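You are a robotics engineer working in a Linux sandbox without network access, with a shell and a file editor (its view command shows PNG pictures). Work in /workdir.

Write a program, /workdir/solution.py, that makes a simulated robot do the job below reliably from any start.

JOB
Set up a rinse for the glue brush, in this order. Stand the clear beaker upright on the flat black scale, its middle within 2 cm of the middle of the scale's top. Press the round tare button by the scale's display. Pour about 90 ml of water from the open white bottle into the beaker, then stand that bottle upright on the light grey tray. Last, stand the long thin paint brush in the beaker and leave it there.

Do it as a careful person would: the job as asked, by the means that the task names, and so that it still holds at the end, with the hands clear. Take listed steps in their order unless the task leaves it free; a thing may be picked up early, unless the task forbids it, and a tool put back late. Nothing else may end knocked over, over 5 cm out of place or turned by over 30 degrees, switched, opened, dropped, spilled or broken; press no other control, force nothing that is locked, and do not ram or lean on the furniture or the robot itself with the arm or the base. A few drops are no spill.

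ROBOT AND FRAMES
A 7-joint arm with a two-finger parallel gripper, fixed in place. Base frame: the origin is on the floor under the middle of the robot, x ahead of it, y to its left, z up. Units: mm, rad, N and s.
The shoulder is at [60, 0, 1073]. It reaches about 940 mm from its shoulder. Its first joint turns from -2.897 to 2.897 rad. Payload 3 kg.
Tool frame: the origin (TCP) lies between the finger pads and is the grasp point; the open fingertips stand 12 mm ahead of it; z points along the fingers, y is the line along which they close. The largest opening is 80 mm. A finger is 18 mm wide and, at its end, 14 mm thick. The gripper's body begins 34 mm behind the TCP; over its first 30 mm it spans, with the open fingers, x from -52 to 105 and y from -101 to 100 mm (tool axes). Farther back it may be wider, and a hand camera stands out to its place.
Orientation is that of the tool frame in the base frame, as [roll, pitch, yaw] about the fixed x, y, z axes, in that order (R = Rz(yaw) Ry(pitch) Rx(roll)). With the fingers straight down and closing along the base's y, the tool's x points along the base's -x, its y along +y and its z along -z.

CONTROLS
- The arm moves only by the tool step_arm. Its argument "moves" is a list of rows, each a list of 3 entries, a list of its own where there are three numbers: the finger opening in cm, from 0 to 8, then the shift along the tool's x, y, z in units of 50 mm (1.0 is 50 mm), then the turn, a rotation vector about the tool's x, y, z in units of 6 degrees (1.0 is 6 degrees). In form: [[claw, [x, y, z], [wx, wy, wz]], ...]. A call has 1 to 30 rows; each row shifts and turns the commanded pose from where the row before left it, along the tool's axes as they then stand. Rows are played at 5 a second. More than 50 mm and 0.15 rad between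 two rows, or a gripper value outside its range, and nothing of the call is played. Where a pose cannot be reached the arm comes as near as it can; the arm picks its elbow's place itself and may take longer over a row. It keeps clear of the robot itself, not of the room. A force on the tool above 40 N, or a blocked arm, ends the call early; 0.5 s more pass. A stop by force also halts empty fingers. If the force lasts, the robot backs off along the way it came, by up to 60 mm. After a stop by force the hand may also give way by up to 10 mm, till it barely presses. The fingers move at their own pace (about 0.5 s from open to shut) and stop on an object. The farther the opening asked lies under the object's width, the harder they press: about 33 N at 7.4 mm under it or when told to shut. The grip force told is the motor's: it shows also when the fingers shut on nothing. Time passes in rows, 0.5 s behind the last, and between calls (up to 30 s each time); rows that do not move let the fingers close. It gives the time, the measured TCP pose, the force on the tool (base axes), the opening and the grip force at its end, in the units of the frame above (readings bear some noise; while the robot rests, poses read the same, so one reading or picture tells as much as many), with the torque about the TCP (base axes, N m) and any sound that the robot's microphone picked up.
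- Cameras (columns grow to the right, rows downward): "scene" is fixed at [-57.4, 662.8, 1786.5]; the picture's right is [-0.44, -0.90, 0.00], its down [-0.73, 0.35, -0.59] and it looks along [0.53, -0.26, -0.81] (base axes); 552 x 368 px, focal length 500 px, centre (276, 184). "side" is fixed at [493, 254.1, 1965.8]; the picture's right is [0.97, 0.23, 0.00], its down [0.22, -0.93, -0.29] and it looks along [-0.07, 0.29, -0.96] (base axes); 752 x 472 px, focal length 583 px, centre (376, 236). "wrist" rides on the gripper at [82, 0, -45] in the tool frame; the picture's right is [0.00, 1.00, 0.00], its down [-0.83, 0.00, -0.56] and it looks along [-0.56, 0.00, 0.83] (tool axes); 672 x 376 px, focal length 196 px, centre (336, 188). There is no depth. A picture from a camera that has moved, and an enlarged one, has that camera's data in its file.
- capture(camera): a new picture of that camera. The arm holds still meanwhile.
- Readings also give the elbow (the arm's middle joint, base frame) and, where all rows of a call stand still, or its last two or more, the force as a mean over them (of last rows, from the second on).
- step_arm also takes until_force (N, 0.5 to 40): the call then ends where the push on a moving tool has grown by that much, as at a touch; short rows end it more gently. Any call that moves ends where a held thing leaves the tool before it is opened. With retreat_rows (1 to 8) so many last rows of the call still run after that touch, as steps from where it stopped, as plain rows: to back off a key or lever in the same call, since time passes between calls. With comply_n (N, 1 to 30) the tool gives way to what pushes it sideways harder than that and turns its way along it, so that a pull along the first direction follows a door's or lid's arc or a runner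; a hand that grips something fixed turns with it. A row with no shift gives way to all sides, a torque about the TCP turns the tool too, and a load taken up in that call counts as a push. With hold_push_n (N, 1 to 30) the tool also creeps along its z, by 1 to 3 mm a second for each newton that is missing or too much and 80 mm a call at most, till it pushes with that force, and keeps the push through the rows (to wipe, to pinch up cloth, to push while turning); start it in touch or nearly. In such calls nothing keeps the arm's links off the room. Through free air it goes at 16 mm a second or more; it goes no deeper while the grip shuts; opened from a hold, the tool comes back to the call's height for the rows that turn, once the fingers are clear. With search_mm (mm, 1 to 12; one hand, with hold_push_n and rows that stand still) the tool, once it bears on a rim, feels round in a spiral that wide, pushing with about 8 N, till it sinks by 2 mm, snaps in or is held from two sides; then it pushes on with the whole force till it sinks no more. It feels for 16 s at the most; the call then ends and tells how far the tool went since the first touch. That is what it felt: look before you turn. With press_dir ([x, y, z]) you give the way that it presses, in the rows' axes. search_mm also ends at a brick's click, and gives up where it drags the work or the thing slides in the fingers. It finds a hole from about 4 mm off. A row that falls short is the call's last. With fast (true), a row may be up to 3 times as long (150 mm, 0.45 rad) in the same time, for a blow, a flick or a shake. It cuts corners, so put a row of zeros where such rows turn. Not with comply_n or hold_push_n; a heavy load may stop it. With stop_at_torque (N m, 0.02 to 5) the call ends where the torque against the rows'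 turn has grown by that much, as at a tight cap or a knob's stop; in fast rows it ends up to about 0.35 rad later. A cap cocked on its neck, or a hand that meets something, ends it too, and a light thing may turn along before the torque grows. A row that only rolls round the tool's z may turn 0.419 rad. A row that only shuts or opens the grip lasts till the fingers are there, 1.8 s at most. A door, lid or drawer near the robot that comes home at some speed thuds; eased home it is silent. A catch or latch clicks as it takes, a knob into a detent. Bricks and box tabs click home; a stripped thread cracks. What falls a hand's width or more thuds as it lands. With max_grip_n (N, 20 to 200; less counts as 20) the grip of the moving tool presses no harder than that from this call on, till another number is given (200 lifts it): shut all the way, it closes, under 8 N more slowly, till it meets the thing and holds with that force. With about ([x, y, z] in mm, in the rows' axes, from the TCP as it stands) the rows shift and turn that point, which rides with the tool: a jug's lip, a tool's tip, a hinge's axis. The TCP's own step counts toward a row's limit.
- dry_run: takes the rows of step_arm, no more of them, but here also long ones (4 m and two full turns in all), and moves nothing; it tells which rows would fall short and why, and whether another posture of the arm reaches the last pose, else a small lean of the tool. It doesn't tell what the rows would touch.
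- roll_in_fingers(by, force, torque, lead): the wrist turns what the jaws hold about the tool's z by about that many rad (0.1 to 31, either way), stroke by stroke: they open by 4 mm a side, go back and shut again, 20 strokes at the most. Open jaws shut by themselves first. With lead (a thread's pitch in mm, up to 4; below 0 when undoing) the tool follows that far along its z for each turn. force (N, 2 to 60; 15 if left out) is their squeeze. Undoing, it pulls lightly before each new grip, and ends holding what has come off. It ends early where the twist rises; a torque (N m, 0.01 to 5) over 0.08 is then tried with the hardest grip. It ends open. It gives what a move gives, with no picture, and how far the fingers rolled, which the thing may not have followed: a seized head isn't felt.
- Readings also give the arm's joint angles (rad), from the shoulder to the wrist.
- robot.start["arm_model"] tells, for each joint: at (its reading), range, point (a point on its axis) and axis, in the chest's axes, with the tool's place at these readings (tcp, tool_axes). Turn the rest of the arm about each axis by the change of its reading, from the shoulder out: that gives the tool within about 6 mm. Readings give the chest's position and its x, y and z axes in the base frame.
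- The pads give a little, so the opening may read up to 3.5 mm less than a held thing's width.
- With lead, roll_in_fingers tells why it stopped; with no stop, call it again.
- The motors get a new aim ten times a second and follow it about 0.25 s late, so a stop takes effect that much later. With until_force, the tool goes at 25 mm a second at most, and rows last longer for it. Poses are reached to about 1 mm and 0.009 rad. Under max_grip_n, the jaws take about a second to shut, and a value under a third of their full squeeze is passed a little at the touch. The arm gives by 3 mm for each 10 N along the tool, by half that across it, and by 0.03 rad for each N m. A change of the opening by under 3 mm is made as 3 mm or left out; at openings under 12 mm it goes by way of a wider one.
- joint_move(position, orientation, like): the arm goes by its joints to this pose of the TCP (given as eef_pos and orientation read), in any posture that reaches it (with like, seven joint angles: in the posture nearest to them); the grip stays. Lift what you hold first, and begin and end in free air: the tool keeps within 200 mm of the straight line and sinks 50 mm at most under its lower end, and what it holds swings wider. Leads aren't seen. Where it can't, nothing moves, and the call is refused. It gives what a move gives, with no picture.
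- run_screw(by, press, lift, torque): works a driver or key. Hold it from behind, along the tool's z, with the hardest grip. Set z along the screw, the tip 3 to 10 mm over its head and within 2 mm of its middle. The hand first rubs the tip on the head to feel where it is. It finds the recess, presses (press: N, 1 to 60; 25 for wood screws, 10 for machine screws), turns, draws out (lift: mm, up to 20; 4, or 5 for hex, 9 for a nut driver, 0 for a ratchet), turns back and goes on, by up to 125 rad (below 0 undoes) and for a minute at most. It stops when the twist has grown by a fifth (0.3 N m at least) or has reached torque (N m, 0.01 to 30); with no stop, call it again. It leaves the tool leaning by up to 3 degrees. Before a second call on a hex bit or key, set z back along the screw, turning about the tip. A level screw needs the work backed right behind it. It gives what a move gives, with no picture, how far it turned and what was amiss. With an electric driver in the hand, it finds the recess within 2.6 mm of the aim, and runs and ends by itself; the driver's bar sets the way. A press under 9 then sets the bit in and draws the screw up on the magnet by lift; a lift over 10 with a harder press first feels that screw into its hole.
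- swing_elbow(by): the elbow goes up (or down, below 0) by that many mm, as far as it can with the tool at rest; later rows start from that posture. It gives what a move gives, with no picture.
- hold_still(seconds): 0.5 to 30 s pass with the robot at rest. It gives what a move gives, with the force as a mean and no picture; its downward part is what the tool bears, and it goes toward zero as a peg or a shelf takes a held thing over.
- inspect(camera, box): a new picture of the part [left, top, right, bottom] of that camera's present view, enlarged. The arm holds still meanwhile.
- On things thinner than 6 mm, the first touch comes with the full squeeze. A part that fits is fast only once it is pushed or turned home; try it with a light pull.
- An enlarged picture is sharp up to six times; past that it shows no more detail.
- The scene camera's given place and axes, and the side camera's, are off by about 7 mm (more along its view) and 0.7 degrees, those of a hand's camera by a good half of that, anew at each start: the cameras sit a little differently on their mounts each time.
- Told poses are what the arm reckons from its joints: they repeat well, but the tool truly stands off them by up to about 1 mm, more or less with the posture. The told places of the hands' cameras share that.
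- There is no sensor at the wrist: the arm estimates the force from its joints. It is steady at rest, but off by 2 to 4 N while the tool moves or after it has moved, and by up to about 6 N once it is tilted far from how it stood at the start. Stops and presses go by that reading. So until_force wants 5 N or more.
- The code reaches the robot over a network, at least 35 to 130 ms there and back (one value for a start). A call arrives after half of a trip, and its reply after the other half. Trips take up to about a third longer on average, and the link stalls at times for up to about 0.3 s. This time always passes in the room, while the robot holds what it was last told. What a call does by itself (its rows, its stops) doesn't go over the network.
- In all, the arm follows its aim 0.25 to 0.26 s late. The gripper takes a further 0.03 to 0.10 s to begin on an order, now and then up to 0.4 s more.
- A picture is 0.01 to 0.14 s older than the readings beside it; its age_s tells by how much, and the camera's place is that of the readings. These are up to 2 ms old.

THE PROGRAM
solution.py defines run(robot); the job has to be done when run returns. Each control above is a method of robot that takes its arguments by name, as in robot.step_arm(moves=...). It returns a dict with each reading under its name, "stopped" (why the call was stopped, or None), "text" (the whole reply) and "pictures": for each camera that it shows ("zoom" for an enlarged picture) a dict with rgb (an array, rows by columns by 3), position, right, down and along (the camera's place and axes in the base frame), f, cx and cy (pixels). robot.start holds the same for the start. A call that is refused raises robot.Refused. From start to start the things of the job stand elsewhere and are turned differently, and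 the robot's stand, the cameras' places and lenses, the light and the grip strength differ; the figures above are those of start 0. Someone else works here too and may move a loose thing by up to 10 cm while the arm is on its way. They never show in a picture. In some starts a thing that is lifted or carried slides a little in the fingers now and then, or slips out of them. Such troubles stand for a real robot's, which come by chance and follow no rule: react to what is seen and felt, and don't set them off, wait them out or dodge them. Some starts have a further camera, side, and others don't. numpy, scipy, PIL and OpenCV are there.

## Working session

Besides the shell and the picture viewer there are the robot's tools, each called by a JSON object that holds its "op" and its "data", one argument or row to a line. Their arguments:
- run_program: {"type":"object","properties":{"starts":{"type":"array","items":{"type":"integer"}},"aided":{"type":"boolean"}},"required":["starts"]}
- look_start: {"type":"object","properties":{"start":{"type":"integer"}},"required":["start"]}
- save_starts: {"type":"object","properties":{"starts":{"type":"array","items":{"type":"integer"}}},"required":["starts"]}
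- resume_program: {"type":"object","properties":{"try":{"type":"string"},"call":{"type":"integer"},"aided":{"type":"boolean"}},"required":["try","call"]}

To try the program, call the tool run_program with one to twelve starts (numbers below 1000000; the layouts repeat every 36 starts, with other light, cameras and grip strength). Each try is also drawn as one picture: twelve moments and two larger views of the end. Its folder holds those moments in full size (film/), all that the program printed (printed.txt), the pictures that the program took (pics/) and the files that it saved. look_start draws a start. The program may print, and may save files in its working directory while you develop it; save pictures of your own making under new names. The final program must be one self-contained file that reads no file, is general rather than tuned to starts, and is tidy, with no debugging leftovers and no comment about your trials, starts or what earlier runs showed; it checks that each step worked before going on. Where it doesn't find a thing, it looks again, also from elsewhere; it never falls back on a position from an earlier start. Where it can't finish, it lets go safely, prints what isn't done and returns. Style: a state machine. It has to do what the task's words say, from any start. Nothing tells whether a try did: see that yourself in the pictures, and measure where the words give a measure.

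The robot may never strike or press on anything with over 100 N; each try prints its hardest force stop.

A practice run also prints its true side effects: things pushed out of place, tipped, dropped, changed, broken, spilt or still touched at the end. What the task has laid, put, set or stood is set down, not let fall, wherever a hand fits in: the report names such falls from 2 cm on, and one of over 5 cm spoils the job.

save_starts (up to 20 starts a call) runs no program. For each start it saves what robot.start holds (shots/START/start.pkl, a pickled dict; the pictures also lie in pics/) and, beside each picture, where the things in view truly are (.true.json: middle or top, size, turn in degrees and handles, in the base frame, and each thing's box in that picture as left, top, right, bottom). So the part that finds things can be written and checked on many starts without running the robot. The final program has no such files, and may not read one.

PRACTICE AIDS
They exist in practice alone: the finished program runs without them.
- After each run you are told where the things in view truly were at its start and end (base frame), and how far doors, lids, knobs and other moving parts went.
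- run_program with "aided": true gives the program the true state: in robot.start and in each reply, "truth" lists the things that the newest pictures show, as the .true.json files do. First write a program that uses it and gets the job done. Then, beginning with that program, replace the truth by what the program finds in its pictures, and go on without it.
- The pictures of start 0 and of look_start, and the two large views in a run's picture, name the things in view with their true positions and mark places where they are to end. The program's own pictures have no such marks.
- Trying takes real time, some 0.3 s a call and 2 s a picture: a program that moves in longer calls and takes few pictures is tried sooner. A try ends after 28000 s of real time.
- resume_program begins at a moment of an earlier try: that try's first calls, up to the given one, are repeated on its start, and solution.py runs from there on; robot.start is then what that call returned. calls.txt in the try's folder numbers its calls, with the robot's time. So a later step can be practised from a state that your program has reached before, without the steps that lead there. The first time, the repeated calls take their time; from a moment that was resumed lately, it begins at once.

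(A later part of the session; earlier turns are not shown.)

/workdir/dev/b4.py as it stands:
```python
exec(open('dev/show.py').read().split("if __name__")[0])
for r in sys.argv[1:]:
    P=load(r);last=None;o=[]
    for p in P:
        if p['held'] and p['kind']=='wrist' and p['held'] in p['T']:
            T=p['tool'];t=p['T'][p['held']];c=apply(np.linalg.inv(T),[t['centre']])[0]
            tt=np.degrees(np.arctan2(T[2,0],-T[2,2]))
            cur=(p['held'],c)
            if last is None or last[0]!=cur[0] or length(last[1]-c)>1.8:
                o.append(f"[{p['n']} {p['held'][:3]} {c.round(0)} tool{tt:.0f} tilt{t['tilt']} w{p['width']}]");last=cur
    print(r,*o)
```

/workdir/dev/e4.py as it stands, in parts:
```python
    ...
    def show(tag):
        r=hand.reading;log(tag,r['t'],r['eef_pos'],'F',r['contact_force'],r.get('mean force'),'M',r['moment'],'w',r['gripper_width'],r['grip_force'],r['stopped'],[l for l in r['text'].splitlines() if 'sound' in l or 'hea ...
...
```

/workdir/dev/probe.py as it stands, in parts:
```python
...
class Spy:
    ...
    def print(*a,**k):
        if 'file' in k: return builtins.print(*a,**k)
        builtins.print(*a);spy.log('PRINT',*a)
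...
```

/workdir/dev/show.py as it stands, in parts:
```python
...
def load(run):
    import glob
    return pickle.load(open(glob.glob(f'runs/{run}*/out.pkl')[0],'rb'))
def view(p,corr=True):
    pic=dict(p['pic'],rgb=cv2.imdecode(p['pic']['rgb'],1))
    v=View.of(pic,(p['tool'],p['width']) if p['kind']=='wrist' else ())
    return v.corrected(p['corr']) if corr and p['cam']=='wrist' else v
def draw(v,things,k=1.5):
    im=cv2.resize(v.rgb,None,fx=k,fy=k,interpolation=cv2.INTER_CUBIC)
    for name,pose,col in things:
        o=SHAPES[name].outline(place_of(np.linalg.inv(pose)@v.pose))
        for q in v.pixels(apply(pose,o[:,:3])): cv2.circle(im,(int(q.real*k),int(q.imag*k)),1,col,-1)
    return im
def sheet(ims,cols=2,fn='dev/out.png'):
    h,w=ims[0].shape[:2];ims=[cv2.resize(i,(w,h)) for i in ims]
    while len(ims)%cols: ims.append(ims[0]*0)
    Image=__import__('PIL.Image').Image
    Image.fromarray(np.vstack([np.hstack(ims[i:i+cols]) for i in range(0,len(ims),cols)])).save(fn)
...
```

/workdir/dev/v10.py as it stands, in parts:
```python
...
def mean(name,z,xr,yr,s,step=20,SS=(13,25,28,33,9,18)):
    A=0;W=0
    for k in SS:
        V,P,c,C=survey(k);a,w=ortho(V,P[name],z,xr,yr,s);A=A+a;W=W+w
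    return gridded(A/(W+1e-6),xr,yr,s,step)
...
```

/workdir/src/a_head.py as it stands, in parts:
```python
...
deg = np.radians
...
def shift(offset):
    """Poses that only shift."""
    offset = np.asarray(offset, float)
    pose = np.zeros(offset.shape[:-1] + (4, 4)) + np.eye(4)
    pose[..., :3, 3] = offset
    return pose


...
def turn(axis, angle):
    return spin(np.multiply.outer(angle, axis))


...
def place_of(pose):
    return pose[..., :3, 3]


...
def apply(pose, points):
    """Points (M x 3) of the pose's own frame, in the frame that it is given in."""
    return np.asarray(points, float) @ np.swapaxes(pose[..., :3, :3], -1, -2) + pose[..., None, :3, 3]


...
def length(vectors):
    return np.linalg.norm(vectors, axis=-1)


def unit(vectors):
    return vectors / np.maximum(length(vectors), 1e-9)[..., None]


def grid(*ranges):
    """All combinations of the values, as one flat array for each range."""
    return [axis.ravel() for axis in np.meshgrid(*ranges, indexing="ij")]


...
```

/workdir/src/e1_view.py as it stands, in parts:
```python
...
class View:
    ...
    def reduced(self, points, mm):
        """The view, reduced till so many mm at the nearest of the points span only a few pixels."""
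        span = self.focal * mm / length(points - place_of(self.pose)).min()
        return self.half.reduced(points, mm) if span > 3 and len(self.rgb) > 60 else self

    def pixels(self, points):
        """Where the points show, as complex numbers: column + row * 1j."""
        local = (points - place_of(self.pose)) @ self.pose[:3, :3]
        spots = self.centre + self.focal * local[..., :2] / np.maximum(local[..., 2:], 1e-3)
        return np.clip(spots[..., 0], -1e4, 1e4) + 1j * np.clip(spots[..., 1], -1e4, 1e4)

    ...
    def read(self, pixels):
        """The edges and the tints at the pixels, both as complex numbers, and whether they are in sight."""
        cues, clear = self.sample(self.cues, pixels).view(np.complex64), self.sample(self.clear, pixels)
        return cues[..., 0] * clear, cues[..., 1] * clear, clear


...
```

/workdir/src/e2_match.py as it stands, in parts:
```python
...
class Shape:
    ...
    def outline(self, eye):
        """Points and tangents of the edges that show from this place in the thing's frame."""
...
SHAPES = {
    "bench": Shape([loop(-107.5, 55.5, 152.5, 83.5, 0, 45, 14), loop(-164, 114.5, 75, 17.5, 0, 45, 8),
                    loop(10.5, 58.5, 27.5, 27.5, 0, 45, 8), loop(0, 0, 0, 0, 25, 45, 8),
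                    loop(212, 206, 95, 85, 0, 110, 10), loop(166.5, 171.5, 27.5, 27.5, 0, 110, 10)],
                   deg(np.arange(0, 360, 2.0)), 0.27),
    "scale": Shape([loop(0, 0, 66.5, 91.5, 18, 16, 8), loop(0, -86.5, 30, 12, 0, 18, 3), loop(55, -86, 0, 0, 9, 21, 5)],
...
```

{"op": "run_program", "data": {
  "starts": [1,2,4,7,10,11],
  "aided": true
}}

```text
start 1: the program ran to its end; ended at 485 s after 385 calls; force stops 0; side effects: none; picture: runs/015_start1/film.png
truly, at the start (base frame, mm): beaker middle [437.0, 286.0, 938.0], turned 18.0 degrees; bench scale middle [667.0, 343.0, 909.0], turned -12.0 degrees; bench scale tare button middle [703.0, 248.0, 919.0], slid to -0.0 (shut 0.0, open 2.0); rinse water bottle middle [499.0, 199.0, 974.0], turned 9.0 degrees; parts tray middle [335.0, 530.0, 905.0], turned 96.0 degrees; small paint brush middle [58.0, 614.0, 905.0], turned 150.0 degrees; lid middle [552.0, 127.0, 908.0], turned -45.0 degrees
truly, at the end (base frame, mm): beaker middle [670.0, 342.0, 956.0], turned 40.0 degrees; bench scale middle [672.0, 343.0, 909.0], turned -9.0 degrees; bench scale tare button middle [712.0, 249.0, 919.0], slid to -0.0 (shut 0.0, open 2.0); rinse water bottle middle [345.0, 531.0, 981.0], turned 155.0 degrees; parts tray middle [335.0, 530.0, 905.0], turned 96.0 degrees; small paint brush middle [60.0, 612.0, 905.0], turned 150.0 degrees; red emergency stop button middle [320.0, 667.0, 965.0], slid to 0.0 (shut 0.0, open 6.0); blue reset button middle [267.0, 727.0, 950.0], slid to -0.0 (shut 0.0, open 3.0); black camera button middle [232.0, 762.0, 950.0], slid to -0.0 (shut 0.0, open 3.0); white gauge button middle [197.0, 798.0, 950.0], slid to -0.0 (shut 0.0, open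 3.0); green glue button middle [161.0, 833.0, 950.0], slid to -0.0 (shut 0.0, open 3.0); conveyor switch middle [327.0, 744.0, 954.0], turned to 0.0 degrees (shut 0.0, open 70.0); transfer switch middle [284.0, 786.0, 954.0], turned to 0.0 degrees (shut 0.0, open 70.0); main switch middle [369.0, 701.0, 954.0], turned to 90.0 degrees (shut 0.0, open 90.0); glue dose dial middle [242.0, 829.0, 954.0], turned to 55.0 degrees (shut 0.0, open 110.0); shuttle switch middle [199.0, 871.0, 954.0], turned to 0.0 degrees (shut 0.0, open 70.0)
truly, parts that move: bench scale tare button slides from 0 (shut) to 2 (open) mm: -0 at the start, -0 to 1.5 on the way, -0 at the end; purple start button slides from 0 (shut) to 3 (open) mm: -0 at the start, -0 to -0 on the way, -0 at the end; cure time dial turns from 0 (shut) to 110 (open) degrees: 0 at the start, 0 to 0 on the way, 0 at the end; curing drawer slides from 0 (shut) to 115 (open) mm: 0 at the start, 0 to 0 on the way, 0 at the end; red emergency stop button slides from 0 (shut) to 6 (open) mm: 0 at the start, 0 to 0 on the way, 0 at the end; main switch turns from 0 (shut) to 90 (open) degrees: 90 at the start, 90 to 90 on the way, 90 at the end; conveyor switch turns from 0 (shut) to 70 (open) degrees: 0 at the start, 0 to 0 on the way, 0 at the end; blue reset button slides from 0 (shut) to 3 (open) mm: -0 at the start, -0 to -0 on the way, -0 at the end
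pour: the arm stopped short (None)
recover: the arm stopped short (stopped in row 2: the held thing left the tool; the commanded pose is now the measured one)
poured 88.5 g
place_brush: the beaker isn't where it was
place_brush: the beaker isn't where it was
place_brush: the beaker isn't where it was
place_brush: the beaker isn't where it was
place_brush: the beaker isn't where it was
place_brush: the beaker isn't where it was
not done: the brush in the beaker

start 2: the program ran to its end; ended at 396 s after 246 calls; force stops 0; side effects: none; picture: runs/015_start2/film.png
truly, at the start (base frame, mm): beaker middle [456.0, 465.0, 938.0], turned -37.0 degrees; bench scale middle [663.0, 409.0, 909.0], turned -63.0 degrees; bench scale tare button middle [612.0, 321.0, 919.0], slid to -0.0 (shut 0.0, open 2.0); rinse water bottle middle [396.0, 219.0, 974.0], turned 86.0 degrees; parts tray middle [241.0, 642.0, 905.0], turned 133.0 degrees; small paint brush middle [202.0, 438.0, 905.0], turned -52.0 degrees; lid middle [552.0, 127.0, 908.0], turned -45.0 degrees
truly, at the end (base frame, mm): beaker middle [663.0, 410.0, 956.0], turned -38.0 degrees; bench scale middle [663.0, 409.0, 909.0], turned -62.0 degrees; bench scale tare button middle [612.0, 321.0, 919.0], slid to -0.0 (shut 0.0, open 2.0); rinse water bottle middle [240.0, 640.0, 981.0], turned 109.0 degrees; parts tray middle [241.0, 642.0, 905.0], turned 133.0 degrees; small paint brush middle [202.0, 438.0, 905.0], turned -52.0 degrees; red emergency stop button middle [320.0, 667.0, 965.0], slid to 0.0 (shut 0.0, open 6.0); blue reset button middle [267.0, 727.0, 950.0], slid to -0.0 (shut 0.0, open 3.0); main switch middle [369.0, 701.0, 954.0], turned to 90.0 degrees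 (shut 0.0, open 90.0); black camera button middle [232.0, 762.0, 950.0], slid to -0.0 (shut 0.0, open 3.0); conveyor switch middle [327.0, 744.0, 954.0], turned to 0.0 degrees (shut 0.0, open 70.0); white gauge button middle [197.0, 798.0, 950.0], slid to -0.0 (shut 0.0, open 3.0); transfer switch middle [284.0, 786.0, 954.0], turned to 0.0 degrees (shut 0.0, open 70.0)
truly, parts that move: bench scale tare button slides from 0 (shut) to 2 (open) mm: -0 at the start, -0 to 1.5 on the way, -0 at the end; purple start button slides from 0 (shut) to 3 (open) mm: -0 at the start, -0 to -0 on the way, -0 at the end; cure time dial turns from 0 (shut) to 110 (open) degrees: 0 at the start, 0 to 0 on the way, 0 at the end; curing drawer slides from 0 (shut) to 115 (open) mm: 0 at the start, 0 to 0 on the way, 0 at the end; red emergency stop button slides from 0 (shut) to 6 (open) mm: 0 at the start, 0 to 0 on the way, 0 at the end; main switch turns from 0 (shut) to 90 (open) degrees: 90 at the start, 90 to 90 on the way, 90 at the end; conveyor switch turns from 0 (shut) to 70 (open) degrees: 0 at the start, 0 to 0 on the way, 0 at the end; blue reset button slides from 0 (shut) to 3 (open) mm: -0 at the start, -0 to -0 on the way, -0 at the end
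poured 91.8 g
take_brush: the brush isn't where it was
take_brush: the brush isn't where it was
take_brush: the brush isn't where it was
take_brush: the brush isn't where it was
take_brush: the brush isn't where it was
take_brush: the brush isn't where it was
not done: the brush in the beaker

start 4: the program ran to its end; ended at 315 s after 207 calls; force stops 0; side effects: none; picture: runs/015_start4/film.png
truly, at the start (base frame, mm): beaker middle [582.0, 453.0, 938.0], turned -14.0 degrees; bench scale middle [702.0, 291.0, 909.0], turned -62.0 degrees; bench scale tare button middle [653.0, 201.0, 919.0], slid to -0.0 (shut 0.0, open 2.0); rinse water bottle middle [433.0, 252.0, 974.0], turned -142.0 degrees; parts tray middle [185.0, 484.0, 905.0], turned 95.0 degrees; small paint brush middle [71.0, 644.0, 905.0], turned 0.0 degrees; lid middle [552.0, 127.0, 908.0], turned -45.0 degrees
truly, at the end (base frame, mm): beaker middle [702.0, 291.0, 956.0], turned -34.0 degrees; bench scale middle [702.0, 291.0, 909.0], turned -62.0 degrees; bench scale tare button middle [653.0, 201.0, 919.0], slid to -0.0 (shut 0.0, open 2.0); rinse water bottle middle [186.0, 486.0, 981.0], turned -84.0 degrees; parts tray middle [185.0, 484.0, 905.0], turned 95.0 degrees; small paint brush middle [72.0, 647.0, 905.0], turned 0.0 degrees; white gauge button middle [197.0, 798.0, 950.0], slid to -0.0 (shut 0.0, open 3.0); black camera button middle [232.0, 762.0, 950.0], slid to -0.0 (shut 0.0, open 3.0); green glue button middle [161.0, 833.0, 950.0], slid to -0.0 (shut 0.0, open 3.0); blue reset button middle [267.0, 727.0, 950.0], slid to -0.0 (shut 0.0, open 3.0); red emergency stop button middle [320.0, 667.0, 965.0], slid to 0.0 (shut 0.0,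 open 6.0); glue dose dial middle [242.0, 829.0, 954.0], turned to 55.0 degrees (shut 0.0, open 110.0); transfer switch middle [284.0, 786.0, 954.0], turned to 0.0 degrees (shut 0.0, open 70.0); shuttle switch middle [199.0, 871.0, 954.0], turned to 0.0 degrees (shut 0.0, open 70.0); conveyor switch middle [327.0, 744.0, 954.0], turned to 0.0 degrees (shut 0.0, open 70.0)
truly, parts that move: bench scale tare button slides from 0 (shut) to 2 (open) mm: -0 at the start, -0 to 1.5 on the way, -0 at the end; purple start button slides from 0 (shut) to 3 (open) mm: -0 at the start, -0 to -0 on the way, -0 at the end; cure time dial turns from 0 (shut) to 110 (open) degrees: 0 at the start, 0 to 0 on the way, 0 at the end; curing drawer slides from 0 (shut) to 115 (open) mm: 0 at the start, 0 to 0 on the way, 0 at the end; red emergency stop button slides from 0 (shut) to 6 (open) mm: 0 at the start, 0 to 0 on the way, 0 at the end; main switch turns from 0 (shut) to 90 (open) degrees: 90 at the start, 90 to 90 on the way, 90 at the end; conveyor switch turns from 0 (shut) to 70 (open) degrees: 0 at the start, 0 to 0 on the way, 0 at the end; blue reset button slides from 0 (shut) to 3 (open) mm: -0 at the start, -0 to -0 on the way, -0 at the end
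poured 91.4 g
place_brush: the beaker isn't where it was
place_brush: the beaker isn't where it was
place_brush: the beaker isn't where it was
place_brush: the beaker isn't where it was
place_brush: the beaker isn't where it was
place_brush: the beaker isn't where it was
not done: the brush in the beaker

start 7: the program ran to its end; ended at 624 s after 418 calls; force stops 0; side effects: none; picture: runs/015_start7/film.png
truly, at the start (base frame, mm): beaker middle [320.0, 506.0, 938.0], turned 140.0 degrees; bench scale middle [675.0, 340.0, 909.0], turned -5.0 degrees; bench scale tare button middle [722.0, 250.0, 919.0], slid to -0.0 (shut 0.0, open 2.0); rinse water bottle middle [374.0, 292.0, 974.0], turned -123.0 degrees; parts tray middle [228.0, 443.0, 905.0], turned 152.0 degrees; small paint brush middle [129.0, 522.0, 905.0], turned -125.0 degrees; red emergency stop button middle [250.0, 667.0, 965.0], slid to 0.0 (shut 0.0, open 6.0); purple start button middle [552.0, 608.0, 1015.0], slid to -0.0 (shut 0.0, open 3.0)
truly, at the end (base frame, mm): beaker middle [677.0, 340.0, 956.0], turned 120.0 degrees; bench scale middle [675.0, 340.0, 909.0], turned -5.0 degrees; bench scale tare button middle [722.0, 250.0, 919.0], slid to -0.0 (shut 0.0, open 2.0); rinse water bottle middle [229.0, 442.0, 980.0], turned -94.0 degrees; parts tray middle [228.0, 443.0, 905.0], turned 152.0 degrees; small paint brush middle [129.0, 522.0, 905.0], turned -125.0 degrees; red emergency stop button middle [250.0, 667.0, 965.0], slid to 0.0 (shut 0.0, open 6.0); blue reset button middle [197.0, 727.0, 950.0], slid to -0.0 (shut 0.0, open 3.0); main switch middle [298.0, 701.0, 954.0], turned to 90.0 degrees (shut 0.0, open 90.0); conveyor switch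 middle [256.0, 744.0, 954.0], turned to 0.0 degrees (shut 0.0, open 70.0); transfer switch middle [214.0, 786.0, 954.0], turned to 0.0 degrees (shut 0.0, open 70.0); white gauge button middle [126.0, 798.0, 950.0], slid to -0.0 (shut 0.0, open 3.0); green glue button middle [91.0, 833.0, 950.0], slid to -0.0 (shut 0.0, open 3.0); cure time dial middle [488.0, 672.0, 1019.0], turned to 0.0 degrees (shut 0.0, open 110.0); lid middle [408.0, 747.0, 945.0], turned -46.0 degrees; sample jar middle [408.0, 747.0, 924.0], turned -46.0 degrees
truly, parts that move: bench scale tare button slides from 0 (shut) to 2 (open) mm: -0 at the start, -0 to 1.5 on the way, -0 at the end; red emergency stop button slides from 0 (shut) to 6 (open) mm: 0 at the start, 0 to 0 on the way, 0 at the end; purple start button slides from 0 (shut) to 3 (open) mm: -0 at the start, -0 to -0 on the way, -0 at the end; cure time dial turns from 0 (shut) to 110 (open) degrees: 0 at the start, 0 to 0 on the way, 0 at the end; curing drawer slides from 0 (shut) to 115 (open) mm: 0 at the start, 0 to 0 on the way, 0 at the end; main switch turns from 0 (shut) to 90 (open) degrees: 90 at the start, 90 to 90 on the way, 90 at the end; conveyor switch turns from 0 (shut) to 70 (open) degrees: 0 at the start, 0 to 0 on the way, 0 at the end; blue reset button slides from 0 (shut) to 3 (open) mm: -0 at the start, -0 to -0 on the way, -0 at the end
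take_beaker: the beaker isn't where it was
poured 88.6 g
take_brush: the brush isn't where it was
take_beaker: the beaker isn't where it was
take_brush: the brush isn't where it was
take_brush: the brush isn't where it was
take_brush: the brush isn't where it was
take_brush: the brush isn't where it was
take_brush: the brush isn't where it was
not done: the brush in the beaker

start 10: the program ran to its end; ended at 313 s after 217 calls; force stops 0; side effects: none; picture: runs/015_start10/film.png
truly, at the start (base frame, mm): beaker middle [541.0, 408.0, 938.0], turned 100.0 degrees; bench scale middle [692.0, 245.0, 909.0], turned 1.0 degrees; bench scale tare button middle [749.0, 160.0, 919.0], slid to -0.0 (shut 0.0, open 2.0); rinse water bottle middle [407.0, 298.0, 974.0], turned 179.0 degrees; parts tray middle [305.0, 409.0, 905.0], turned 30.0 degrees; small paint brush middle [117.0, 565.0, 905.0], turned -41.0 degrees; lid middle [587.0, 92.0, 908.0], turned -45.0 degrees
truly, at the end (base frame, mm): beaker middle [693.0, 246.0, 956.0], turned 60.0 degrees; bench scale middle [692.0, 245.0, 909.0], turned 1.0 degrees; bench scale tare button middle [749.0, 160.0, 919.0], slid to -0.0 (shut 0.0, open 2.0); rinse water bottle middle [306.0, 409.0, 981.0], turned -161.0 degrees; parts tray middle [305.0, 409.0, 905.0], turned 30.0 degrees; small paint brush middle [113.0, 566.0, 905.0], turned -41.0 degrees; white gauge button middle [232.0, 762.0, 950.0], slid to -0.0 (shut 0.0, open 3.0); black camera button middle [267.0, 727.0, 950.0], slid to -0.0 (shut 0.0, open 3.0); green glue button middle [197.0, 798.0, 950.0], slid to -0.0 (shut 0.0, open 3.0); blue reset button middle [303.0, 692.0, 950.0], slid to -0.0 (shut 0.0, open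 3.0); red emergency stop button middle [356.0, 631.0, 965.0], slid to 0.0 (shut 0.0, open 6.0); glue dose dial middle [277.0, 793.0, 954.0], turned to 55.0 degrees (shut 0.0, open 110.0); shuttle switch middle [235.0, 836.0, 954.0], turned to 0.0 degrees (shut 0.0, open 70.0); transfer switch middle [320.0, 751.0, 954.0], turned to 0.0 degrees (shut 0.0, open 70.0); conveyor switch middle [362.0, 709.0, 954.0], turned to 0.0 degrees (shut 0.0, open 70.0); main switch middle [404.0, 666.0, 954.0], turned to 90.0 degrees (shut 0.0, open 90.0)
truly, parts that move: bench scale tare button slides from 0 (shut) to 2 (open) mm: -0 at the start, -0 to 1.4 on the way, -0 at the end; purple start button slides from 0 (shut) to 3 (open) mm: -0 at the start, -0 to -0 on the way, -0 at the end; cure time dial turns from 0 (shut) to 110 (open) degrees: 0 at the start, 0 to 0 on the way, 0 at the end; curing drawer slides from 0 (shut) to 115 (open) mm: 0 at the start, 0 to 0 on the way, 0 at the end; red emergency stop button slides from 0 (shut) to 6 (open) mm: 0 at the start, 0 to 0 on the way, 0 at the end; main switch turns from 0 (shut) to 90 (open) degrees: 90 at the start, 90 to 90 on the way, 90 at the end; conveyor switch turns from 0 (shut) to 70 (open) degrees: 0 at the start, 0 to 0 on the way, 0 at the end; blue reset button slides from 0 (shut) to 3 (open) mm: -0 at the start, -0 to -0 on the way, -0 at the end
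poured 91.6 g
place_brush: the beaker isn't where it was
place_brush: the beaker isn't where it was
place_brush: the beaker isn't where it was
place_brush: the beaker isn't where it was
place_brush: the beaker isn't where it was
place_brush: the beaker isn't where it was
not done: the brush in the beaker

start 11: the program ran to its end; ended at 311 s after 200 calls; force stops 0; side effects: none; picture: runs/015_start11/film.png
truly, at the start (base frame, mm): beaker middle [459.0, 395.0, 938.0], turned -138.0 degrees; bench scale middle [713.0, 295.0, 909.0], turned -43.0 degrees; bench scale tare button middle [694.0, 195.0, 919.0], slid to -0.0 (shut 0.0, open 2.0); rinse water bottle middle [497.0, 209.0, 974.0], turned -145.0 degrees; parts tray middle [162.0, 451.0, 905.0], turned 45.0 degrees; small paint brush middle [-2.0, 571.0, 905.0], turned 101.0 degrees; lid middle [516.0, 92.0, 908.0], turned -45.0 degrees
truly, at the end (base frame, mm): beaker middle [714.0, 296.0, 956.0], turned -158.0 degrees; bench scale middle [713.0, 295.0, 909.0], turned -43.0 degrees; bench scale tare button middle [694.0, 195.0, 919.0], slid to -0.0 (shut 0.0, open 2.0); rinse water bottle middle [163.0, 453.0, 981.0], turned -96.0 degrees; parts tray middle [162.0, 451.0, 905.0], turned 45.0 degrees; small paint brush middle [1.0, 571.0, 905.0], turned 101.0 degrees; red emergency stop button middle [285.0, 632.0, 965.0], slid to 0.0 (shut 0.0, open 6.0); blue reset button middle [232.0, 692.0, 950.0], slid to -0.0 (shut 0.0, open 3.0); black camera button middle [196.0, 727.0, 950.0], slid to -0.0 (shut 0.0, open 3.0); white gauge button middle [161.0, 762.0, 950.0], slid to -0.0 (shut 0.0, open 3.0); green glue button middle [126.0, 798.0, 950.0], slid to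 -0.0 (shut 0.0, open 3.0); transfer switch middle [249.0, 751.0, 954.0], turned to 0.0 degrees (shut 0.0, open 70.0); conveyor switch middle [291.0, 709.0, 954.0], turned to 0.0 degrees (shut 0.0, open 70.0); glue dose dial middle [206.0, 793.0, 954.0], turned to 55.0 degrees (shut 0.0, open 110.0); main switch middle [333.0, 666.0, 954.0], turned to 90.0 degrees (shut 0.0, open 90.0)
truly, parts that move: bench scale tare button slides from 0 (shut) to 2 (open) mm: -0 at the start, -0 to 1.5 on the way, -0 at the end; purple start button slides from 0 (shut) to 3 (open) mm: -0 at the start, -0 to -0 on the way, -0 at the end; cure time dial turns from 0 (shut) to 110 (open) degrees: 0 at the start, 0 to 0 on the way, 0 at the end; curing drawer slides from 0 (shut) to 115 (open) mm: 0 at the start, 0 to 0 on the way, 0 at the end; red emergency stop button slides from 0 (shut) to 6 (open) mm: 0 at the start, 0 to 0 on the way, 0 at the end; main switch turns from 0 (shut) to 90 (open) degrees: 90 at the start, 90 to 90 on the way, 90 at the end; conveyor switch turns from 0 (shut) to 70 (open) degrees: 0 at the start, 0 to 0 on the way, 0 at the end; blue reset button slides from 0 (shut) to 3 (open) mm: -0 at the start, -0 to -0 on the way, -0 at the end
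poured 92.4 g
take_brush: the brush isn't where it was
place_brush: the beaker isn't where it was
recover: the arm stopped short (None)
recover: the arm stopped short (None)
recover: the arm stopped short (None)
recover: the arm stopped short (None)
recover: the arm stopped short (None)
recover: the arm stopped short (None)
not done: the brush in the beaker
```

```bash
cd /workdir; for s in 1 2 4 7 10 11; do echo "== $s"; grep -E 'TRUTH|STOP' runs/015_start$s/log.txt | grep -v 'changed by as much' | cut -c1-170 | head -6; grep -B1 PRINT runs/015_start$s/log.txt | grep watch | cut -c1-170 | head -3; done; python dev/b4.py 015_start1/ 015_start2 015_start4 015_start7 015_start10 015_start11 2>&1 | cut -c1-600
```

```text
== 1
[62 133s] TRUTH MOVED beaker [666.0, 342.0, 956.0] 38.0 -> [670.0, 342.0, 956.0] 40.0 tilt 0
[62 133s] TRUTH MOVED scale [667.0, 343.0, 909.0] -12.0 -> [672.0, 343.0, 909.0] -9.0 tilt 0
[63 134s] STOP step_arm stopped in row 2: the held thing left the tool; the commanded pose is now the measured one [580.7, 390.3, 1057.5] [-1.4, 2.6, -0.1] 0.0
[334 395s]   watch held err [-0.3 -1.8 -3.7] tilt 72.2/72 beaker [0.0] [0.16, 0.15, 0.13] beaker [-1.3 -0.1]
[343 412s]   watch held err [ 0.3 -0.8 -3.5] tilt 72.0/72 beaker [0.0] [0.16, 0.15, 0.14] beaker [-1.3 -0.1]
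[352 425s]   watch held err [-0.4 -0.9 -3.8] tilt 72.0/72 beaker [0.0] [0.15, 0.13, 0.1] beaker [-1.3 -0.1]
== 2
[150 210s]   watch brush [0.16] [0.14, 0.08, 0.07] brush [ 1.8 -2.1] 0.3
[169 244s]   watch brush [0.16] [0.16, 0.11, 0.1] brush [-0.2  0.4] 0.3
[188 278s]   watch brush [0.15] [0.15, 0.1, 0.09] brush [-0.5  0.7] 0.3
== 4
[156 232s]   watch held err [ 0.7 -0.7 -1.2] tilt 72.1/73 beaker [0.0] [0.2, 0.18, 0.16] beaker [ 2.1 -0.9]
[165 243s]   watch held err [ 0.5  0.1 -1.4] tilt 72.0/73 beaker [0.0] [0.18, 0.16, 0.15] beaker [ 2.1 -0.9]
[174 255s]   watch held err [-0.5 -0.5 -1.5] tilt 72.1/73 beaker [0.0] [0.19, 0.16, 0.15] beaker [ 2.1 -0.9]
== 7
[26 81s]   watch beaker [0.15] [0.15, 0.13, 0.11] beaker [-0.   0.6]
[307 358s]   watch brush [0.14] [0.14, 0.13, 0.12] brush [ 0.7 -1.1] -1.0
[322 396s]   watch beaker [0.17] [0.42, 0.24, 0.21] beaker [-77.8  84.6]
== 10
[166 232s]   watch held err [-0.1 -0.4  0. ] tilt 72.5/72 beaker [0.0] [0.24, 0.23, 0.2] beaker [-0.8 -2.7]
[175 244s]   watch held err [-1.  -0.4  0.6] tilt 72.2/72 beaker [0.0] [0.25, 0.23, 0.2] beaker [-0.8 -2.7]
[184 254s]   watch held err [-0.4 -0.8 -0.7] tilt 72.3/72 beaker [0.0] [0.22, 0.2, 0.19] beaker [-0.8 -2.7]
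== 11
[158 222s]   watch brush [0.11] [0.13, 0.12, 0.11] brush [-0.1  2.5] 0.1
[184 278s]   watch held err [-0.4  1.9  2.5] tilt 72.1/72 beaker [0.0] [0.16, 0.15, 0.14] beaker [-0.3 -1.8]
Traceback (most recent call last):
  File "/workdir/dev/b4.py", line 3, in <module>
    P=load(r);last=None;o=[]
  File "<string>", line 8, in load
IndexError: list index out of range
```

```bash
cd /workdir; sed -i "s|glob.glob(f'runs/{run}\*/out.pkl')\[0\]|f'runs/{run}/out.pkl'|" dev/show.py; python dev/b4.py 015_start1 015_start2 015_start4 015_start7 015_start10 015_start11 2>&1 | cut -c1-500; sed -n '/take_bottle/,$p' runs/015_start1/log.txt | head -22 | cut -c1-170; cat > dev/sh2.py <<'E'
"""sh2.py run:n ..."""
exec(open('dev/show.py').read().split("if __name__")[0])
ims=[]
for a in sys.argv[1:]:
    r,n=a.split(':');P=load(r);p=min(P,key=lambda q:abs(q['n']-int(n)));v=view(p)
    th=[(k,T,(0,255,0)) for k,T in p['places'].items() if k not in(p['held'],'bench')] if p['kind']=='wrist' else []
    if p['held'] and p['kind']=='wrist': th.append((p['held'],p['tool']@p['grip'],(255,0,0)))
    im=draw(v,th,672/v.rgb.shape[1]);cv2.putText(im,f"{r}:{p['n']}",(5,20),0,.6,(255,255,0),2);ims.append(im)
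sheet(ims,min(2,len(ims)))
E
python dev/sh2.py 015_start4:156 015_start2:150 015_start7:26 015_start11:158 015_start4:152 015_start7:307
```

```text
015_start1 [28 bea [-17.   0.  16.] tool42 tilt0 w58.6] [59 bot [-8.  0.  8.] tool60 tilt0 w58.6] [139 bot [-8. -1. 10.] tool-15 tilt75 w59.2] [239 bot [-6.  0. 12.] tool-34 tilt91 w57.9] [311 bot [-5. -0. 14.] tool60 tilt5 w57.5] [329 bru [18.  0. 20.] tool25 tilt0 w5.8]
015_start2 [28 bea [ 0. -0. 14.] tool-0 tilt0 w57.4] [59 bot [-9. -0.  9.] tool60 tilt0 w59.3]
015_start4 [28 bea [ 1.  0. 13.] tool0 tilt0 w57.8] [59 bot [-8. -0.  9.] tool60 tilt0 w58.1] [151 bru [20.  0. 21.] tool25 tilt3 w5.7] [196 bru [21.  0. 22.] tool-47 tilt73 w5.3]
015_start7 [47 bea [-1. -0. 14.] tool-0 tilt0 w57.0] [78 bot [-8.  0.  9.] tool60 tilt0 w58.0]
015_start10 [28 bea [-0.  0. 14.] tool0 tilt0 w57.4] [59 bot [-8. -0.  9.] tool60 tilt0 w58.6] [161 bru [20.  0. 22.] tool25 tilt0 w5.9] [172 bru [22.  1. 22.] tool-47 tilt72 w5.9]
015_start11 [28 bea [-2.  0. 15.] tool15 tilt0 w56.6] [59 bot [-8. -0.  9.] tool60 tilt0 w59.2] [179 bru [22.  0. 22.] tool25 tilt1 w5.5]
[48 111s] STATE take_bottle cpu 77
[53 120s]   watch bottle [0.51] [0.5, 0.26, 0.2] bottle [-0.  -0.1]
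[55 124s]   watch bottle [0.4] [0.4, 0.25, 0.24] bottle [-0.  -0.1]
[57 127s]   watch bottle [0.23] [0.23, 0.13, 0.08] bottle [-0.  -0.1]
[59 128s]   watch held err [ 1.1 -1.3 -0.4] tilt 0.1/0
[61 130s]   watch held err [ 1.1 -0.5 -1. ] tilt 0.0/0
[61 130s] STATE pour cpu 80
[62 133s] TRUTH MOVED beaker [666.0, 342.0, 956.0] 38.0 -> [670.0, 342.0, 956.0] 40.0 tilt 0
[62 133s] TRUTH MOVED scale [667.0, 343.0, 909.0] -12.0 -> [672.0, 343.0, 909.0] -9.0 tilt 0
[62 133s] PRINT pour: the arm stopped short (None)
[62 133s] STATE recover cpu 81
[63 134s] STOP step_arm stopped in row 2: the held thing left the tool; the commanded pose is now the measured one [580.7, 390.3, 1057.5] [-1.4, 2.6, -0.1] 0.0
[63 134s] PRINT recover: the arm stopped short (stopped in row 2: the held thing left the tool; the commanded pose is now the measured one)
[63 134s] STATE recover cpu 81
[74 147s]   locate scale True [0.67, 0.28, 0.26, 0.25]
[74 147s]   locate tray True [0.46, 0.32, 0.28, 0.27]
[74 147s]   locate bottle True [0.54, 0.17, 0.13, 0.09]
[74 147s]   locate brush False [0.1, 0.08, 0.07, 0.06]
[74 147s]   locate beaker True [0.47, 0.2, 0.19, 0.18]
[74 147s]   errs beaker [-1.3 -0.1] scale [ 0.5 -0.6] -0.7 bottle [-0.3 -1.5] tray [ 2.2 -0.3] 0.4 brush [-2.5  0.9] -0.3 corr [ 2.9 -1.6 -2.3]
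[74 147s] STATE take_bottle cpu 87
[78 161s]   watch bottle [0.52] [0.51, 0.43, 0.22] bottle [-0.3 -1.5]
```

View /workdir/dev/out.png

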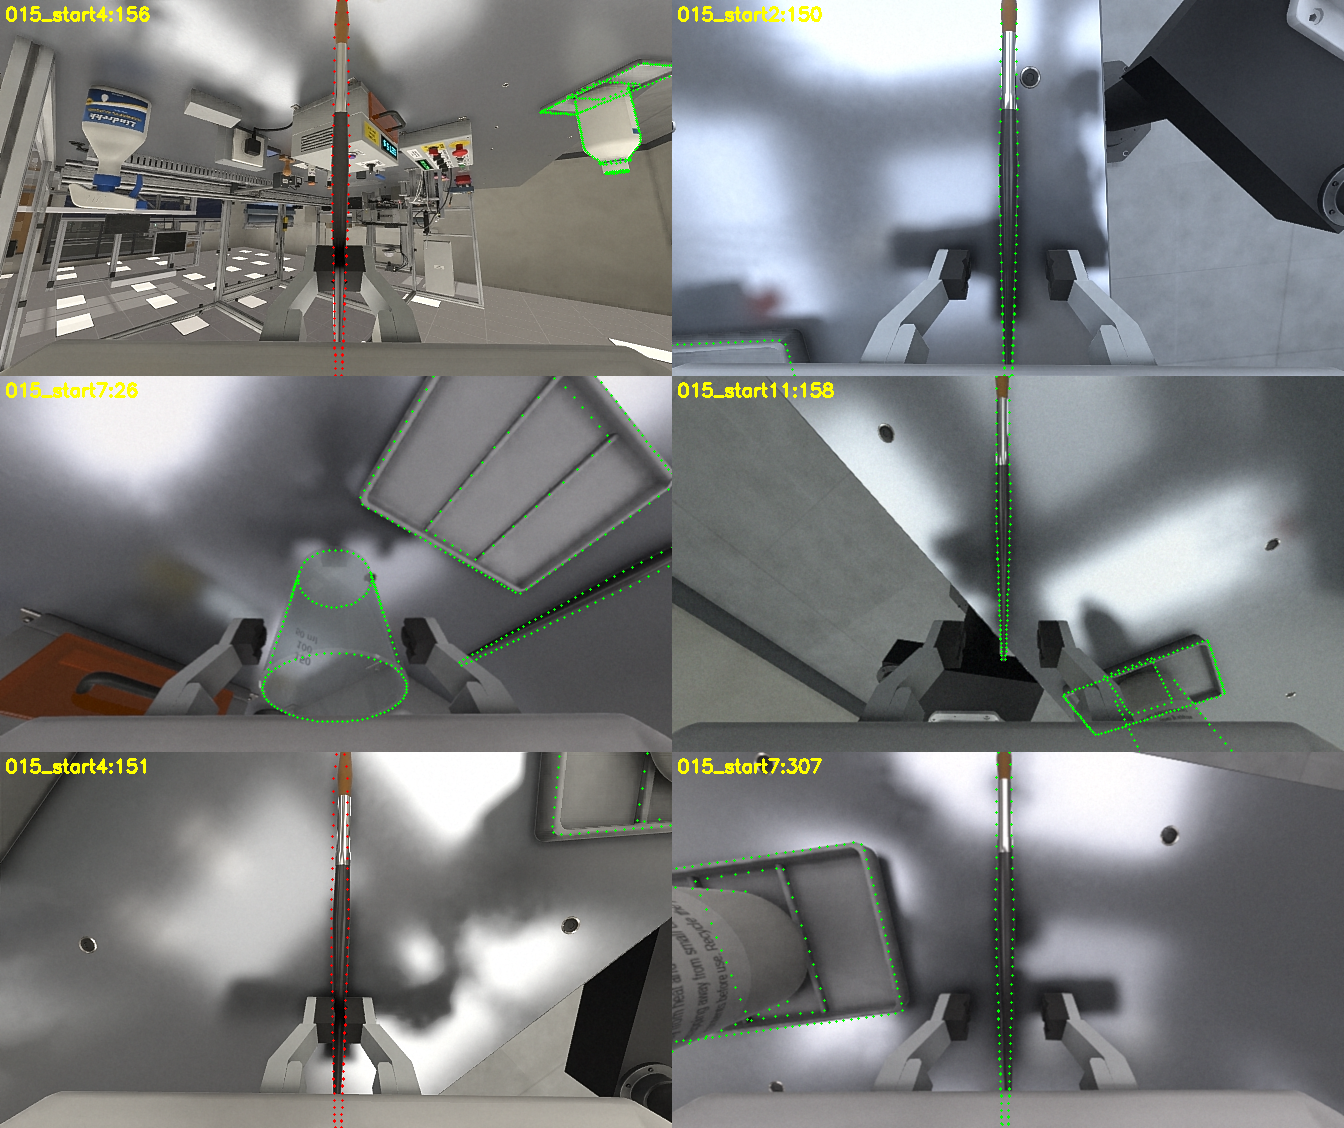

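```bash
cd /workdir; ls runs/015_start1/film | tr '\n' ' '; sed -n 60,66p runs/015_start1/calls.txt; python - <<'E'
exec(open('dev/show.py').read().split("if __name__")[0])
P=load('015_start1')
for p in P:
    if 57<=p['n']<=74: print(p['n'],place_of(p['tool']),p['width'],p['T']['bottle']['centre'],p['T']['bottle']['tilt'],p['T']['beaker']['centre'])
E
python dev/sh2.py 015_start1:61 015_start1:68 015_start1:71 015_start1:74
```

```text
00_0s.png 01_38s.png 02_87s.png 03_106s.png 04_127s.png 05_168s.png 06_197s.png 07_244s.png 08_288s.png 09_339s.png 10_425s.png 11_485s.png 60 129.6 s step_arm
61 129.8 s capture
62 133.4 s step_arm
63 134.3 s step_arm
64 135.9 s step_arm
65 137.7 s step_arm
66 139.5 s joint_move
57 [496.8 202.6 985. ] 79.5 [499.0, 199.0, 974.0] 0 [666.0, 342.0, 956.0]
59 [497.7 202.8 985.3] 58.6 [499.0, 200.0, 974.0] 0 [666.0, 342.0, 956.0]
61 [497.7 202.6 996.8] 58.6 [499.0, 199.0, 986.0] 0 [666.0, 342.0, 956.0]
68 [ 524.2  347.8 1210.1] 79.8 [561.0, 389.0, 974.0] 0 [670.0, 342.0, 956.0]
71 [ 524.1  347.4 1210.1] 79.8 [561.0, 389.0, 974.0] 0 [670.0, 342.0, 956.0]
74 [ 524.4  347.7 1209.7] 79.8 [561.0, 389.0, 974.0] 0 [670.0, 342.0, 956.0]
```

View /workdir/dev/out.png

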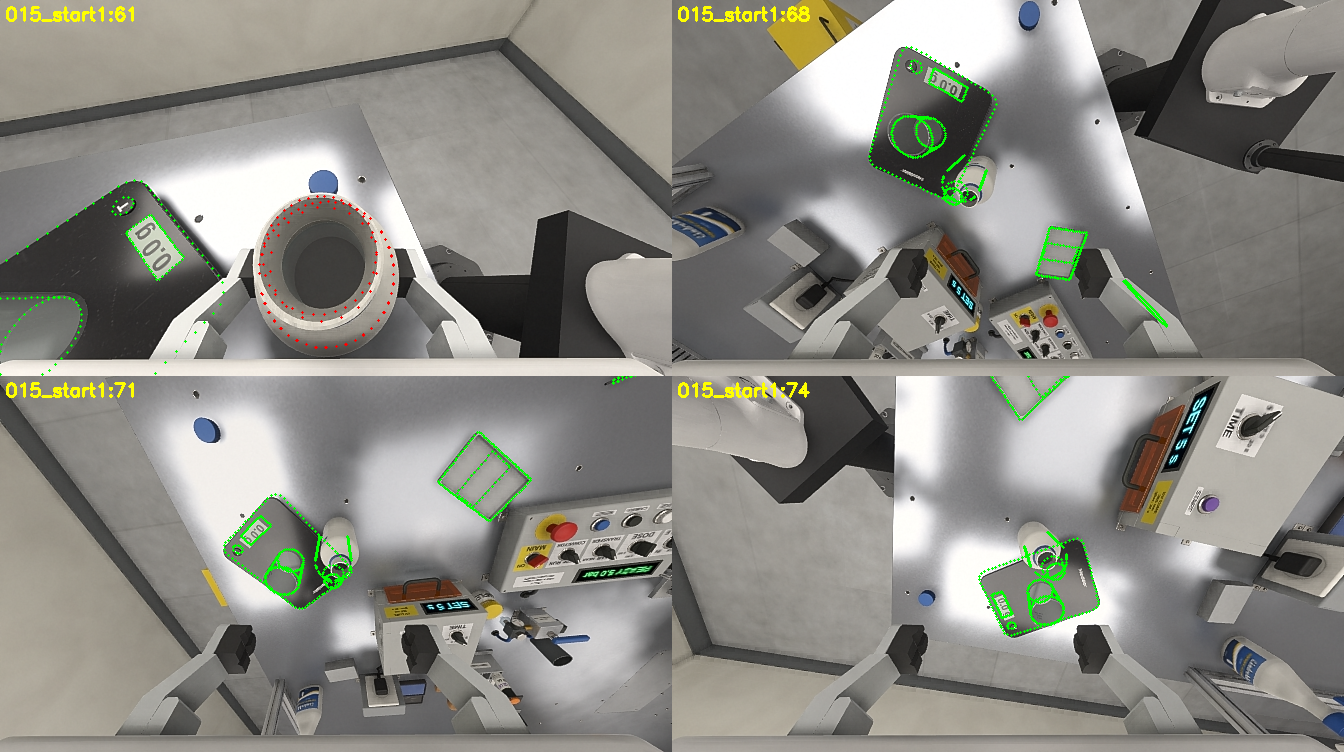

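```bash
cd /workdir; cat > dev/h1.py <<'E'
exec(open('dev/show.py').read().split("if __name__")[0])
import time
class Hold:
    def __init__(self,name,grip,view):
        self.name,self.grip=name,grip
        pose=view.hand[0]@grip;eye=place_of(np.linalg.inv(pose)@view.pose)
        if name=='brush':
            pts=np.transpose(grid(np.arange(20,110,.5),[-1,0,1],[5.]))
        else:
            edges=SHAPES[name].outline(eye)
            across=unit(np.cross(edges[:,3:],edges[:,:3]-eye))
            pts=(edges[:,:3]+np.arange(-4,4.1,.4)[:,None,None]*across).reshape(-1,3)
        v=self.red(view,pose,pts)
        e,t,c=v.read(v.pixels(apply(pose[None],pts)));e=e[0]
        w=abs(e)
        if name=='brush':
            al=v.pixels(apply(pose,pts+X))-v.pixels(apply(pose,pts));w=np.maximum((e*np.exp(-2j*np.angle(al))).real,0)
        k=np.argsort(-w)[:24 if name=='brush' else 400]
        self.pts,self.marks=pts[k],e[k]/abs(e[k])
        self.all=pts
    def red(self,view,pose,pts): return view.reduced(apply(pose,pts),RED[self.name])
    def follow(self,view):
        tool=view.hand[0];v=self.red(view,tool@self.grip,self.all)
        x,z,a=grid(np.arange(-10,10.1,1),np.arange(-10,10.1,1),deg(np.arange(-12,12.1,1.5)))
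        c=apply(self.grip,self.pts).mean(0)
        M=shift(c+np.c_[x,0*x,z])@turn(Y,a)@shift(-c)
        G=M@self.grip
        e,_,cl=v.read(v.pixels(apply(tool@G,self.pts)))
        sc=np.tanh((e*self.marks.conj()).real).mean(1)
        pen=PEN*length(place_of(M))+PEN*.5*np.degrees(abs(a))
        i=(sc-pen).argmax();i0=len(sc)//2
        self.grip=G[i]
        return sc[i0],sc[i],i!=i0
RED={'bottle':1.0,'beaker':1.0,'brush':1.0};PEN=0.01
for r in sys.argv[1:]:
    P=load(r);held=None;o=[]
    for p in P+[dict(kind='wrist',held=None)]:
        if p['kind']!='wrist': continue
        if held and p['held']!=held:
            o=np.array(o);print(r,held,len(o),'score min/med %.2f %.2f'%(o[:,0].min(),np.median(o[:,0])),'max err %.1f tilt %.1f'%(o[:,1].max(),o[:,2].max()),'| still %.1f %.1f'%(o[:,3].max(),o[:,4].max()),'moves',*mv[:9]);held=None
        if not p['held']: continue
        v=view(p);T=p['tool'];name=p['held'];t=p['T'][name];c={'beaker':37.5,'bottle':74,'brush':5}[name]
        def err(g):
            W=T@g;tl=np.degrees(np.arccos(np.clip(W[2,0 if name=='brush' else 2],-1,1)));tl=abs(tl-90) if name=='brush' else tl
            return apply(np.linalg.inv(T),[t['centre']])[0]-apply(g,[[0,0,c]])[0],abs(tl-t['tilt'])
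        if held!=name:
            held=name;H=Hold(name,p['grip'],v);g0=p['grip'];e0=err(g0)[0];o=[];mv=[];continue
        s0,s1,m=H.follow(v);e,tl=err(H.grip);es,ts=err(g0)
        o.append((s1,length(e-e0),tl,length(es-e0),ts))
        if m: mv.append(f"{p['n']}:{s0:.2f}>{s1:.2f}")
E
python dev/h1.py 012_start4 014_start1 014_start2 014_start3 014_start6 015_start1 015_start2 015_start4 015_start7 015_start10 015_start11
```

```text
012_start4 beaker 3 score min/med 0.30 0.39 max err 1.2 tilt 0.2 | still 0.9 0.2 moves 32:0.20>0.30 34:0.37>0.39
014_start1 beaker 3 score min/med 0.49 0.51 max err 1.5 tilt 0.3 | still 0.9 0.3 moves 30:0.59>0.64 32:0.45>0.49 34:0.45>0.51
014_start1 bottle 32 score min/med 0.25 0.30 max err 3.4 tilt 2.5 | still 2.3 2.5 moves 64:0.31>0.37 68:0.22>0.32 84:0.26>0.28 152:0.20>0.25 173:0.29>0.32 195:0.29>0.30 197:0.27>0.29 202:0.30>0.31 204:0.23>0.31
014_start2 beaker 3 score min/med 0.14 0.18 max err 1.9 tilt 1.4 | still 1.1 0.1 moves 32:0.14>0.18 34:0.11>0.14
014_start2 bottle 34 score min/med 0.23 0.27 max err 2.0 tilt 0.5 | still 1.7 0.5 moves 64:0.28>0.31 68:0.15>0.26 76:0.25>0.26 80:0.25>0.28 88:0.25>0.30 108:0.22>0.27 117:0.19>0.29 119:0.15>0.26 121:0.25>0.30
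014_start3 beaker 3 score min/med 0.29 0.33 max err 1.1 tilt 0.4 | still 1.1 0.4 moves 32:0.23>0.29
014_start3 bottle 33 score min/med 0.23 0.30 max err 2.3 tilt 1.9 | still 1.7 0.6 moves 66:0.32>0.35 70:0.23>0.30 118:0.32>0.34 122:0.20>0.34 125:0.34>0.37 129:0.27>0.30 131:0.19>0.33 134:0.31>0.38 138:0.23>0.30
014_start6 beaker 3 score min/med 0.26 0.29 max err 1.6 tilt 0.3 | still 1.6 0.3 moves 34:0.25>0.29
014_start6 bottle 35 score min/med 0.19 0.28 max err 4.9 tilt 2.9 | still 3.6 1.0 moves 74:0.27>0.39 78:0.17>0.29 82:-0.04>0.19 86:0.19>0.25 94:0.18>0.20 98:0.20>0.26 118:0.26>0.28 133:0.08>0.30 135:0.19>0.29
015_start1 beaker 3 score min/med 0.60 0.61 max err 1.0 tilt 0.2 | still 1.0 0.2 moves
015_start1 bottle 1 score min/med 0.65 0.65 max err 1.0 tilt 0.0 | still 1.0 0.0 moves
015_start1 bottle 21 score min/med 0.13 0.24 max err 5.9 tilt 3.6 | still 5.5 4.8 moves 109:0.26>0.28 119:0.22>0.24 149:0.23>0.26 169:0.25>0.26 179:0.06>0.15 199:0.14>0.16 209:0.17>0.18 219:0.15>0.17 239:0.07>0.23
015_start1 brush 22 score min/med 0.61 0.69 max err 5.6 tilt 1.7 | still 1.3 0.2 moves 331:0.50>0.83 334:0.30>0.74 340:0.34>0.69 343:0.44>0.68 347:0.57>0.61 349:0.69>0.72 354:0.62>0.66 358:0.54>0.64 361:0.37>0.74
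015_start2 beaker 3 score min/med 0.32 0.34 max err 1.1 tilt 0.1 | still 1.1 0.1 moves
015_start2 bottle 18 score min/med 0.19 0.28 max err 2.7 tilt 1.5 | still 0.9 0.7 moves 64:0.22>0.33 72:0.15>0.19 104:0.25>0.30 108:0.28>0.32 134:-0.09>0.27
015_start4 beaker 3 score min/med 0.33 0.34 max err 1.3 tilt 0.3 | still 1.2 0.3 moves 32:0.28>0.34
015_start4 bottle 18 score min/med 0.17 0.31 max err 4.1 tilt 2.5 | still 1.4 1.0 moves 64:0.12>0.36 77:0.15>0.17 85:0.22>0.24 97:0.33>0.35 105:0.22>0.26 109:0.23>0.31 117:0.30>0.32 121:0.34>0.35 133:0.38>0.43
015_start4 brush 22 score min/med 0.48 0.51 max err 6.5 tilt 2.5 | still 2.6 2.9 moves 153:0.45>0.69 156:0.46>0.48 158:0.39>0.50 162:0.45>0.48 174:0.52>0.53 176:0.49>0.51 180:0.47>0.48 189:0.30>0.48 192:0.36>0.50
015_start7 beaker 3 score min/med 0.15 0.16 max err 1.1 tilt 0.1 | still 0.9 0.1 moves 49:0.24>0.27 51:0.08>0.15
015_start7 bottle 22 score min/med 0.22 0.32 max err 4.0 tilt 2.0 | still 1.3 2.0 moves 83:0.29>0.39 87:0.24>0.32 104:0.25>0.27 114:0.28>0.30 124:0.28>0.29 194:0.30>0.32 204:0.29>0.36 234:0.32>0.33 244:0.33>0.34
015_start10 beaker 3 score min/med 0.22 0.22 max err 0.6 tilt 0.1 | still 0.6 0.1 moves
015_start10 bottle 21 score min/med 0.20 0.30 max err 3.8 tilt 1.7 | still 1.0 1.0 moves 64:0.26>0.32 68:0.11>0.20 72:0.22>0.26 76:0.17>0.21 80:0.22>0.25 100:0.32>0.34 116:0.25>0.27 120:0.30>0.32 128:0.32>0.34
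015_start10 brush 22 score min/med 0.47 0.65 max err 10.6 tilt 4.8 | still 2.1 0.5 moves 166:0.43>0.70 168:0.60>0.75 170:0.62>0.78 175:0.49>0.64 177:0.40>0.47 179:0.48>0.69 181:0.15>0.62 184:0.62>0.66 186:0.59>0.62
015_start11 beaker 3 score min/med 0.32 0.38 max err 1.9 tilt 0.3 | still 0.9 0.3 moves 32:0.29>0.32 34:0.35>0.38
015_start11 bottle 20 score min/med 0.23 0.31 max err 2.2 tilt 1.5 | still 1.2 0.5 moves 64:0.21>0.27 80:0.24>0.26 84:0.25>0.27 88:0.27>0.29 92:0.28>0.31 108:0.35>0.36 112:0.32>0.36 124:0.33>0.37 144:0.31>0.41
015_start11 brush 4 score min/med 0.35 0.38 max err 6.1 tilt 3.0 | still 0.8 1.0 moves 181:0.42>0.46 184:0.30>0.35 186:0.11>0.41 188:0.34>0.35
```

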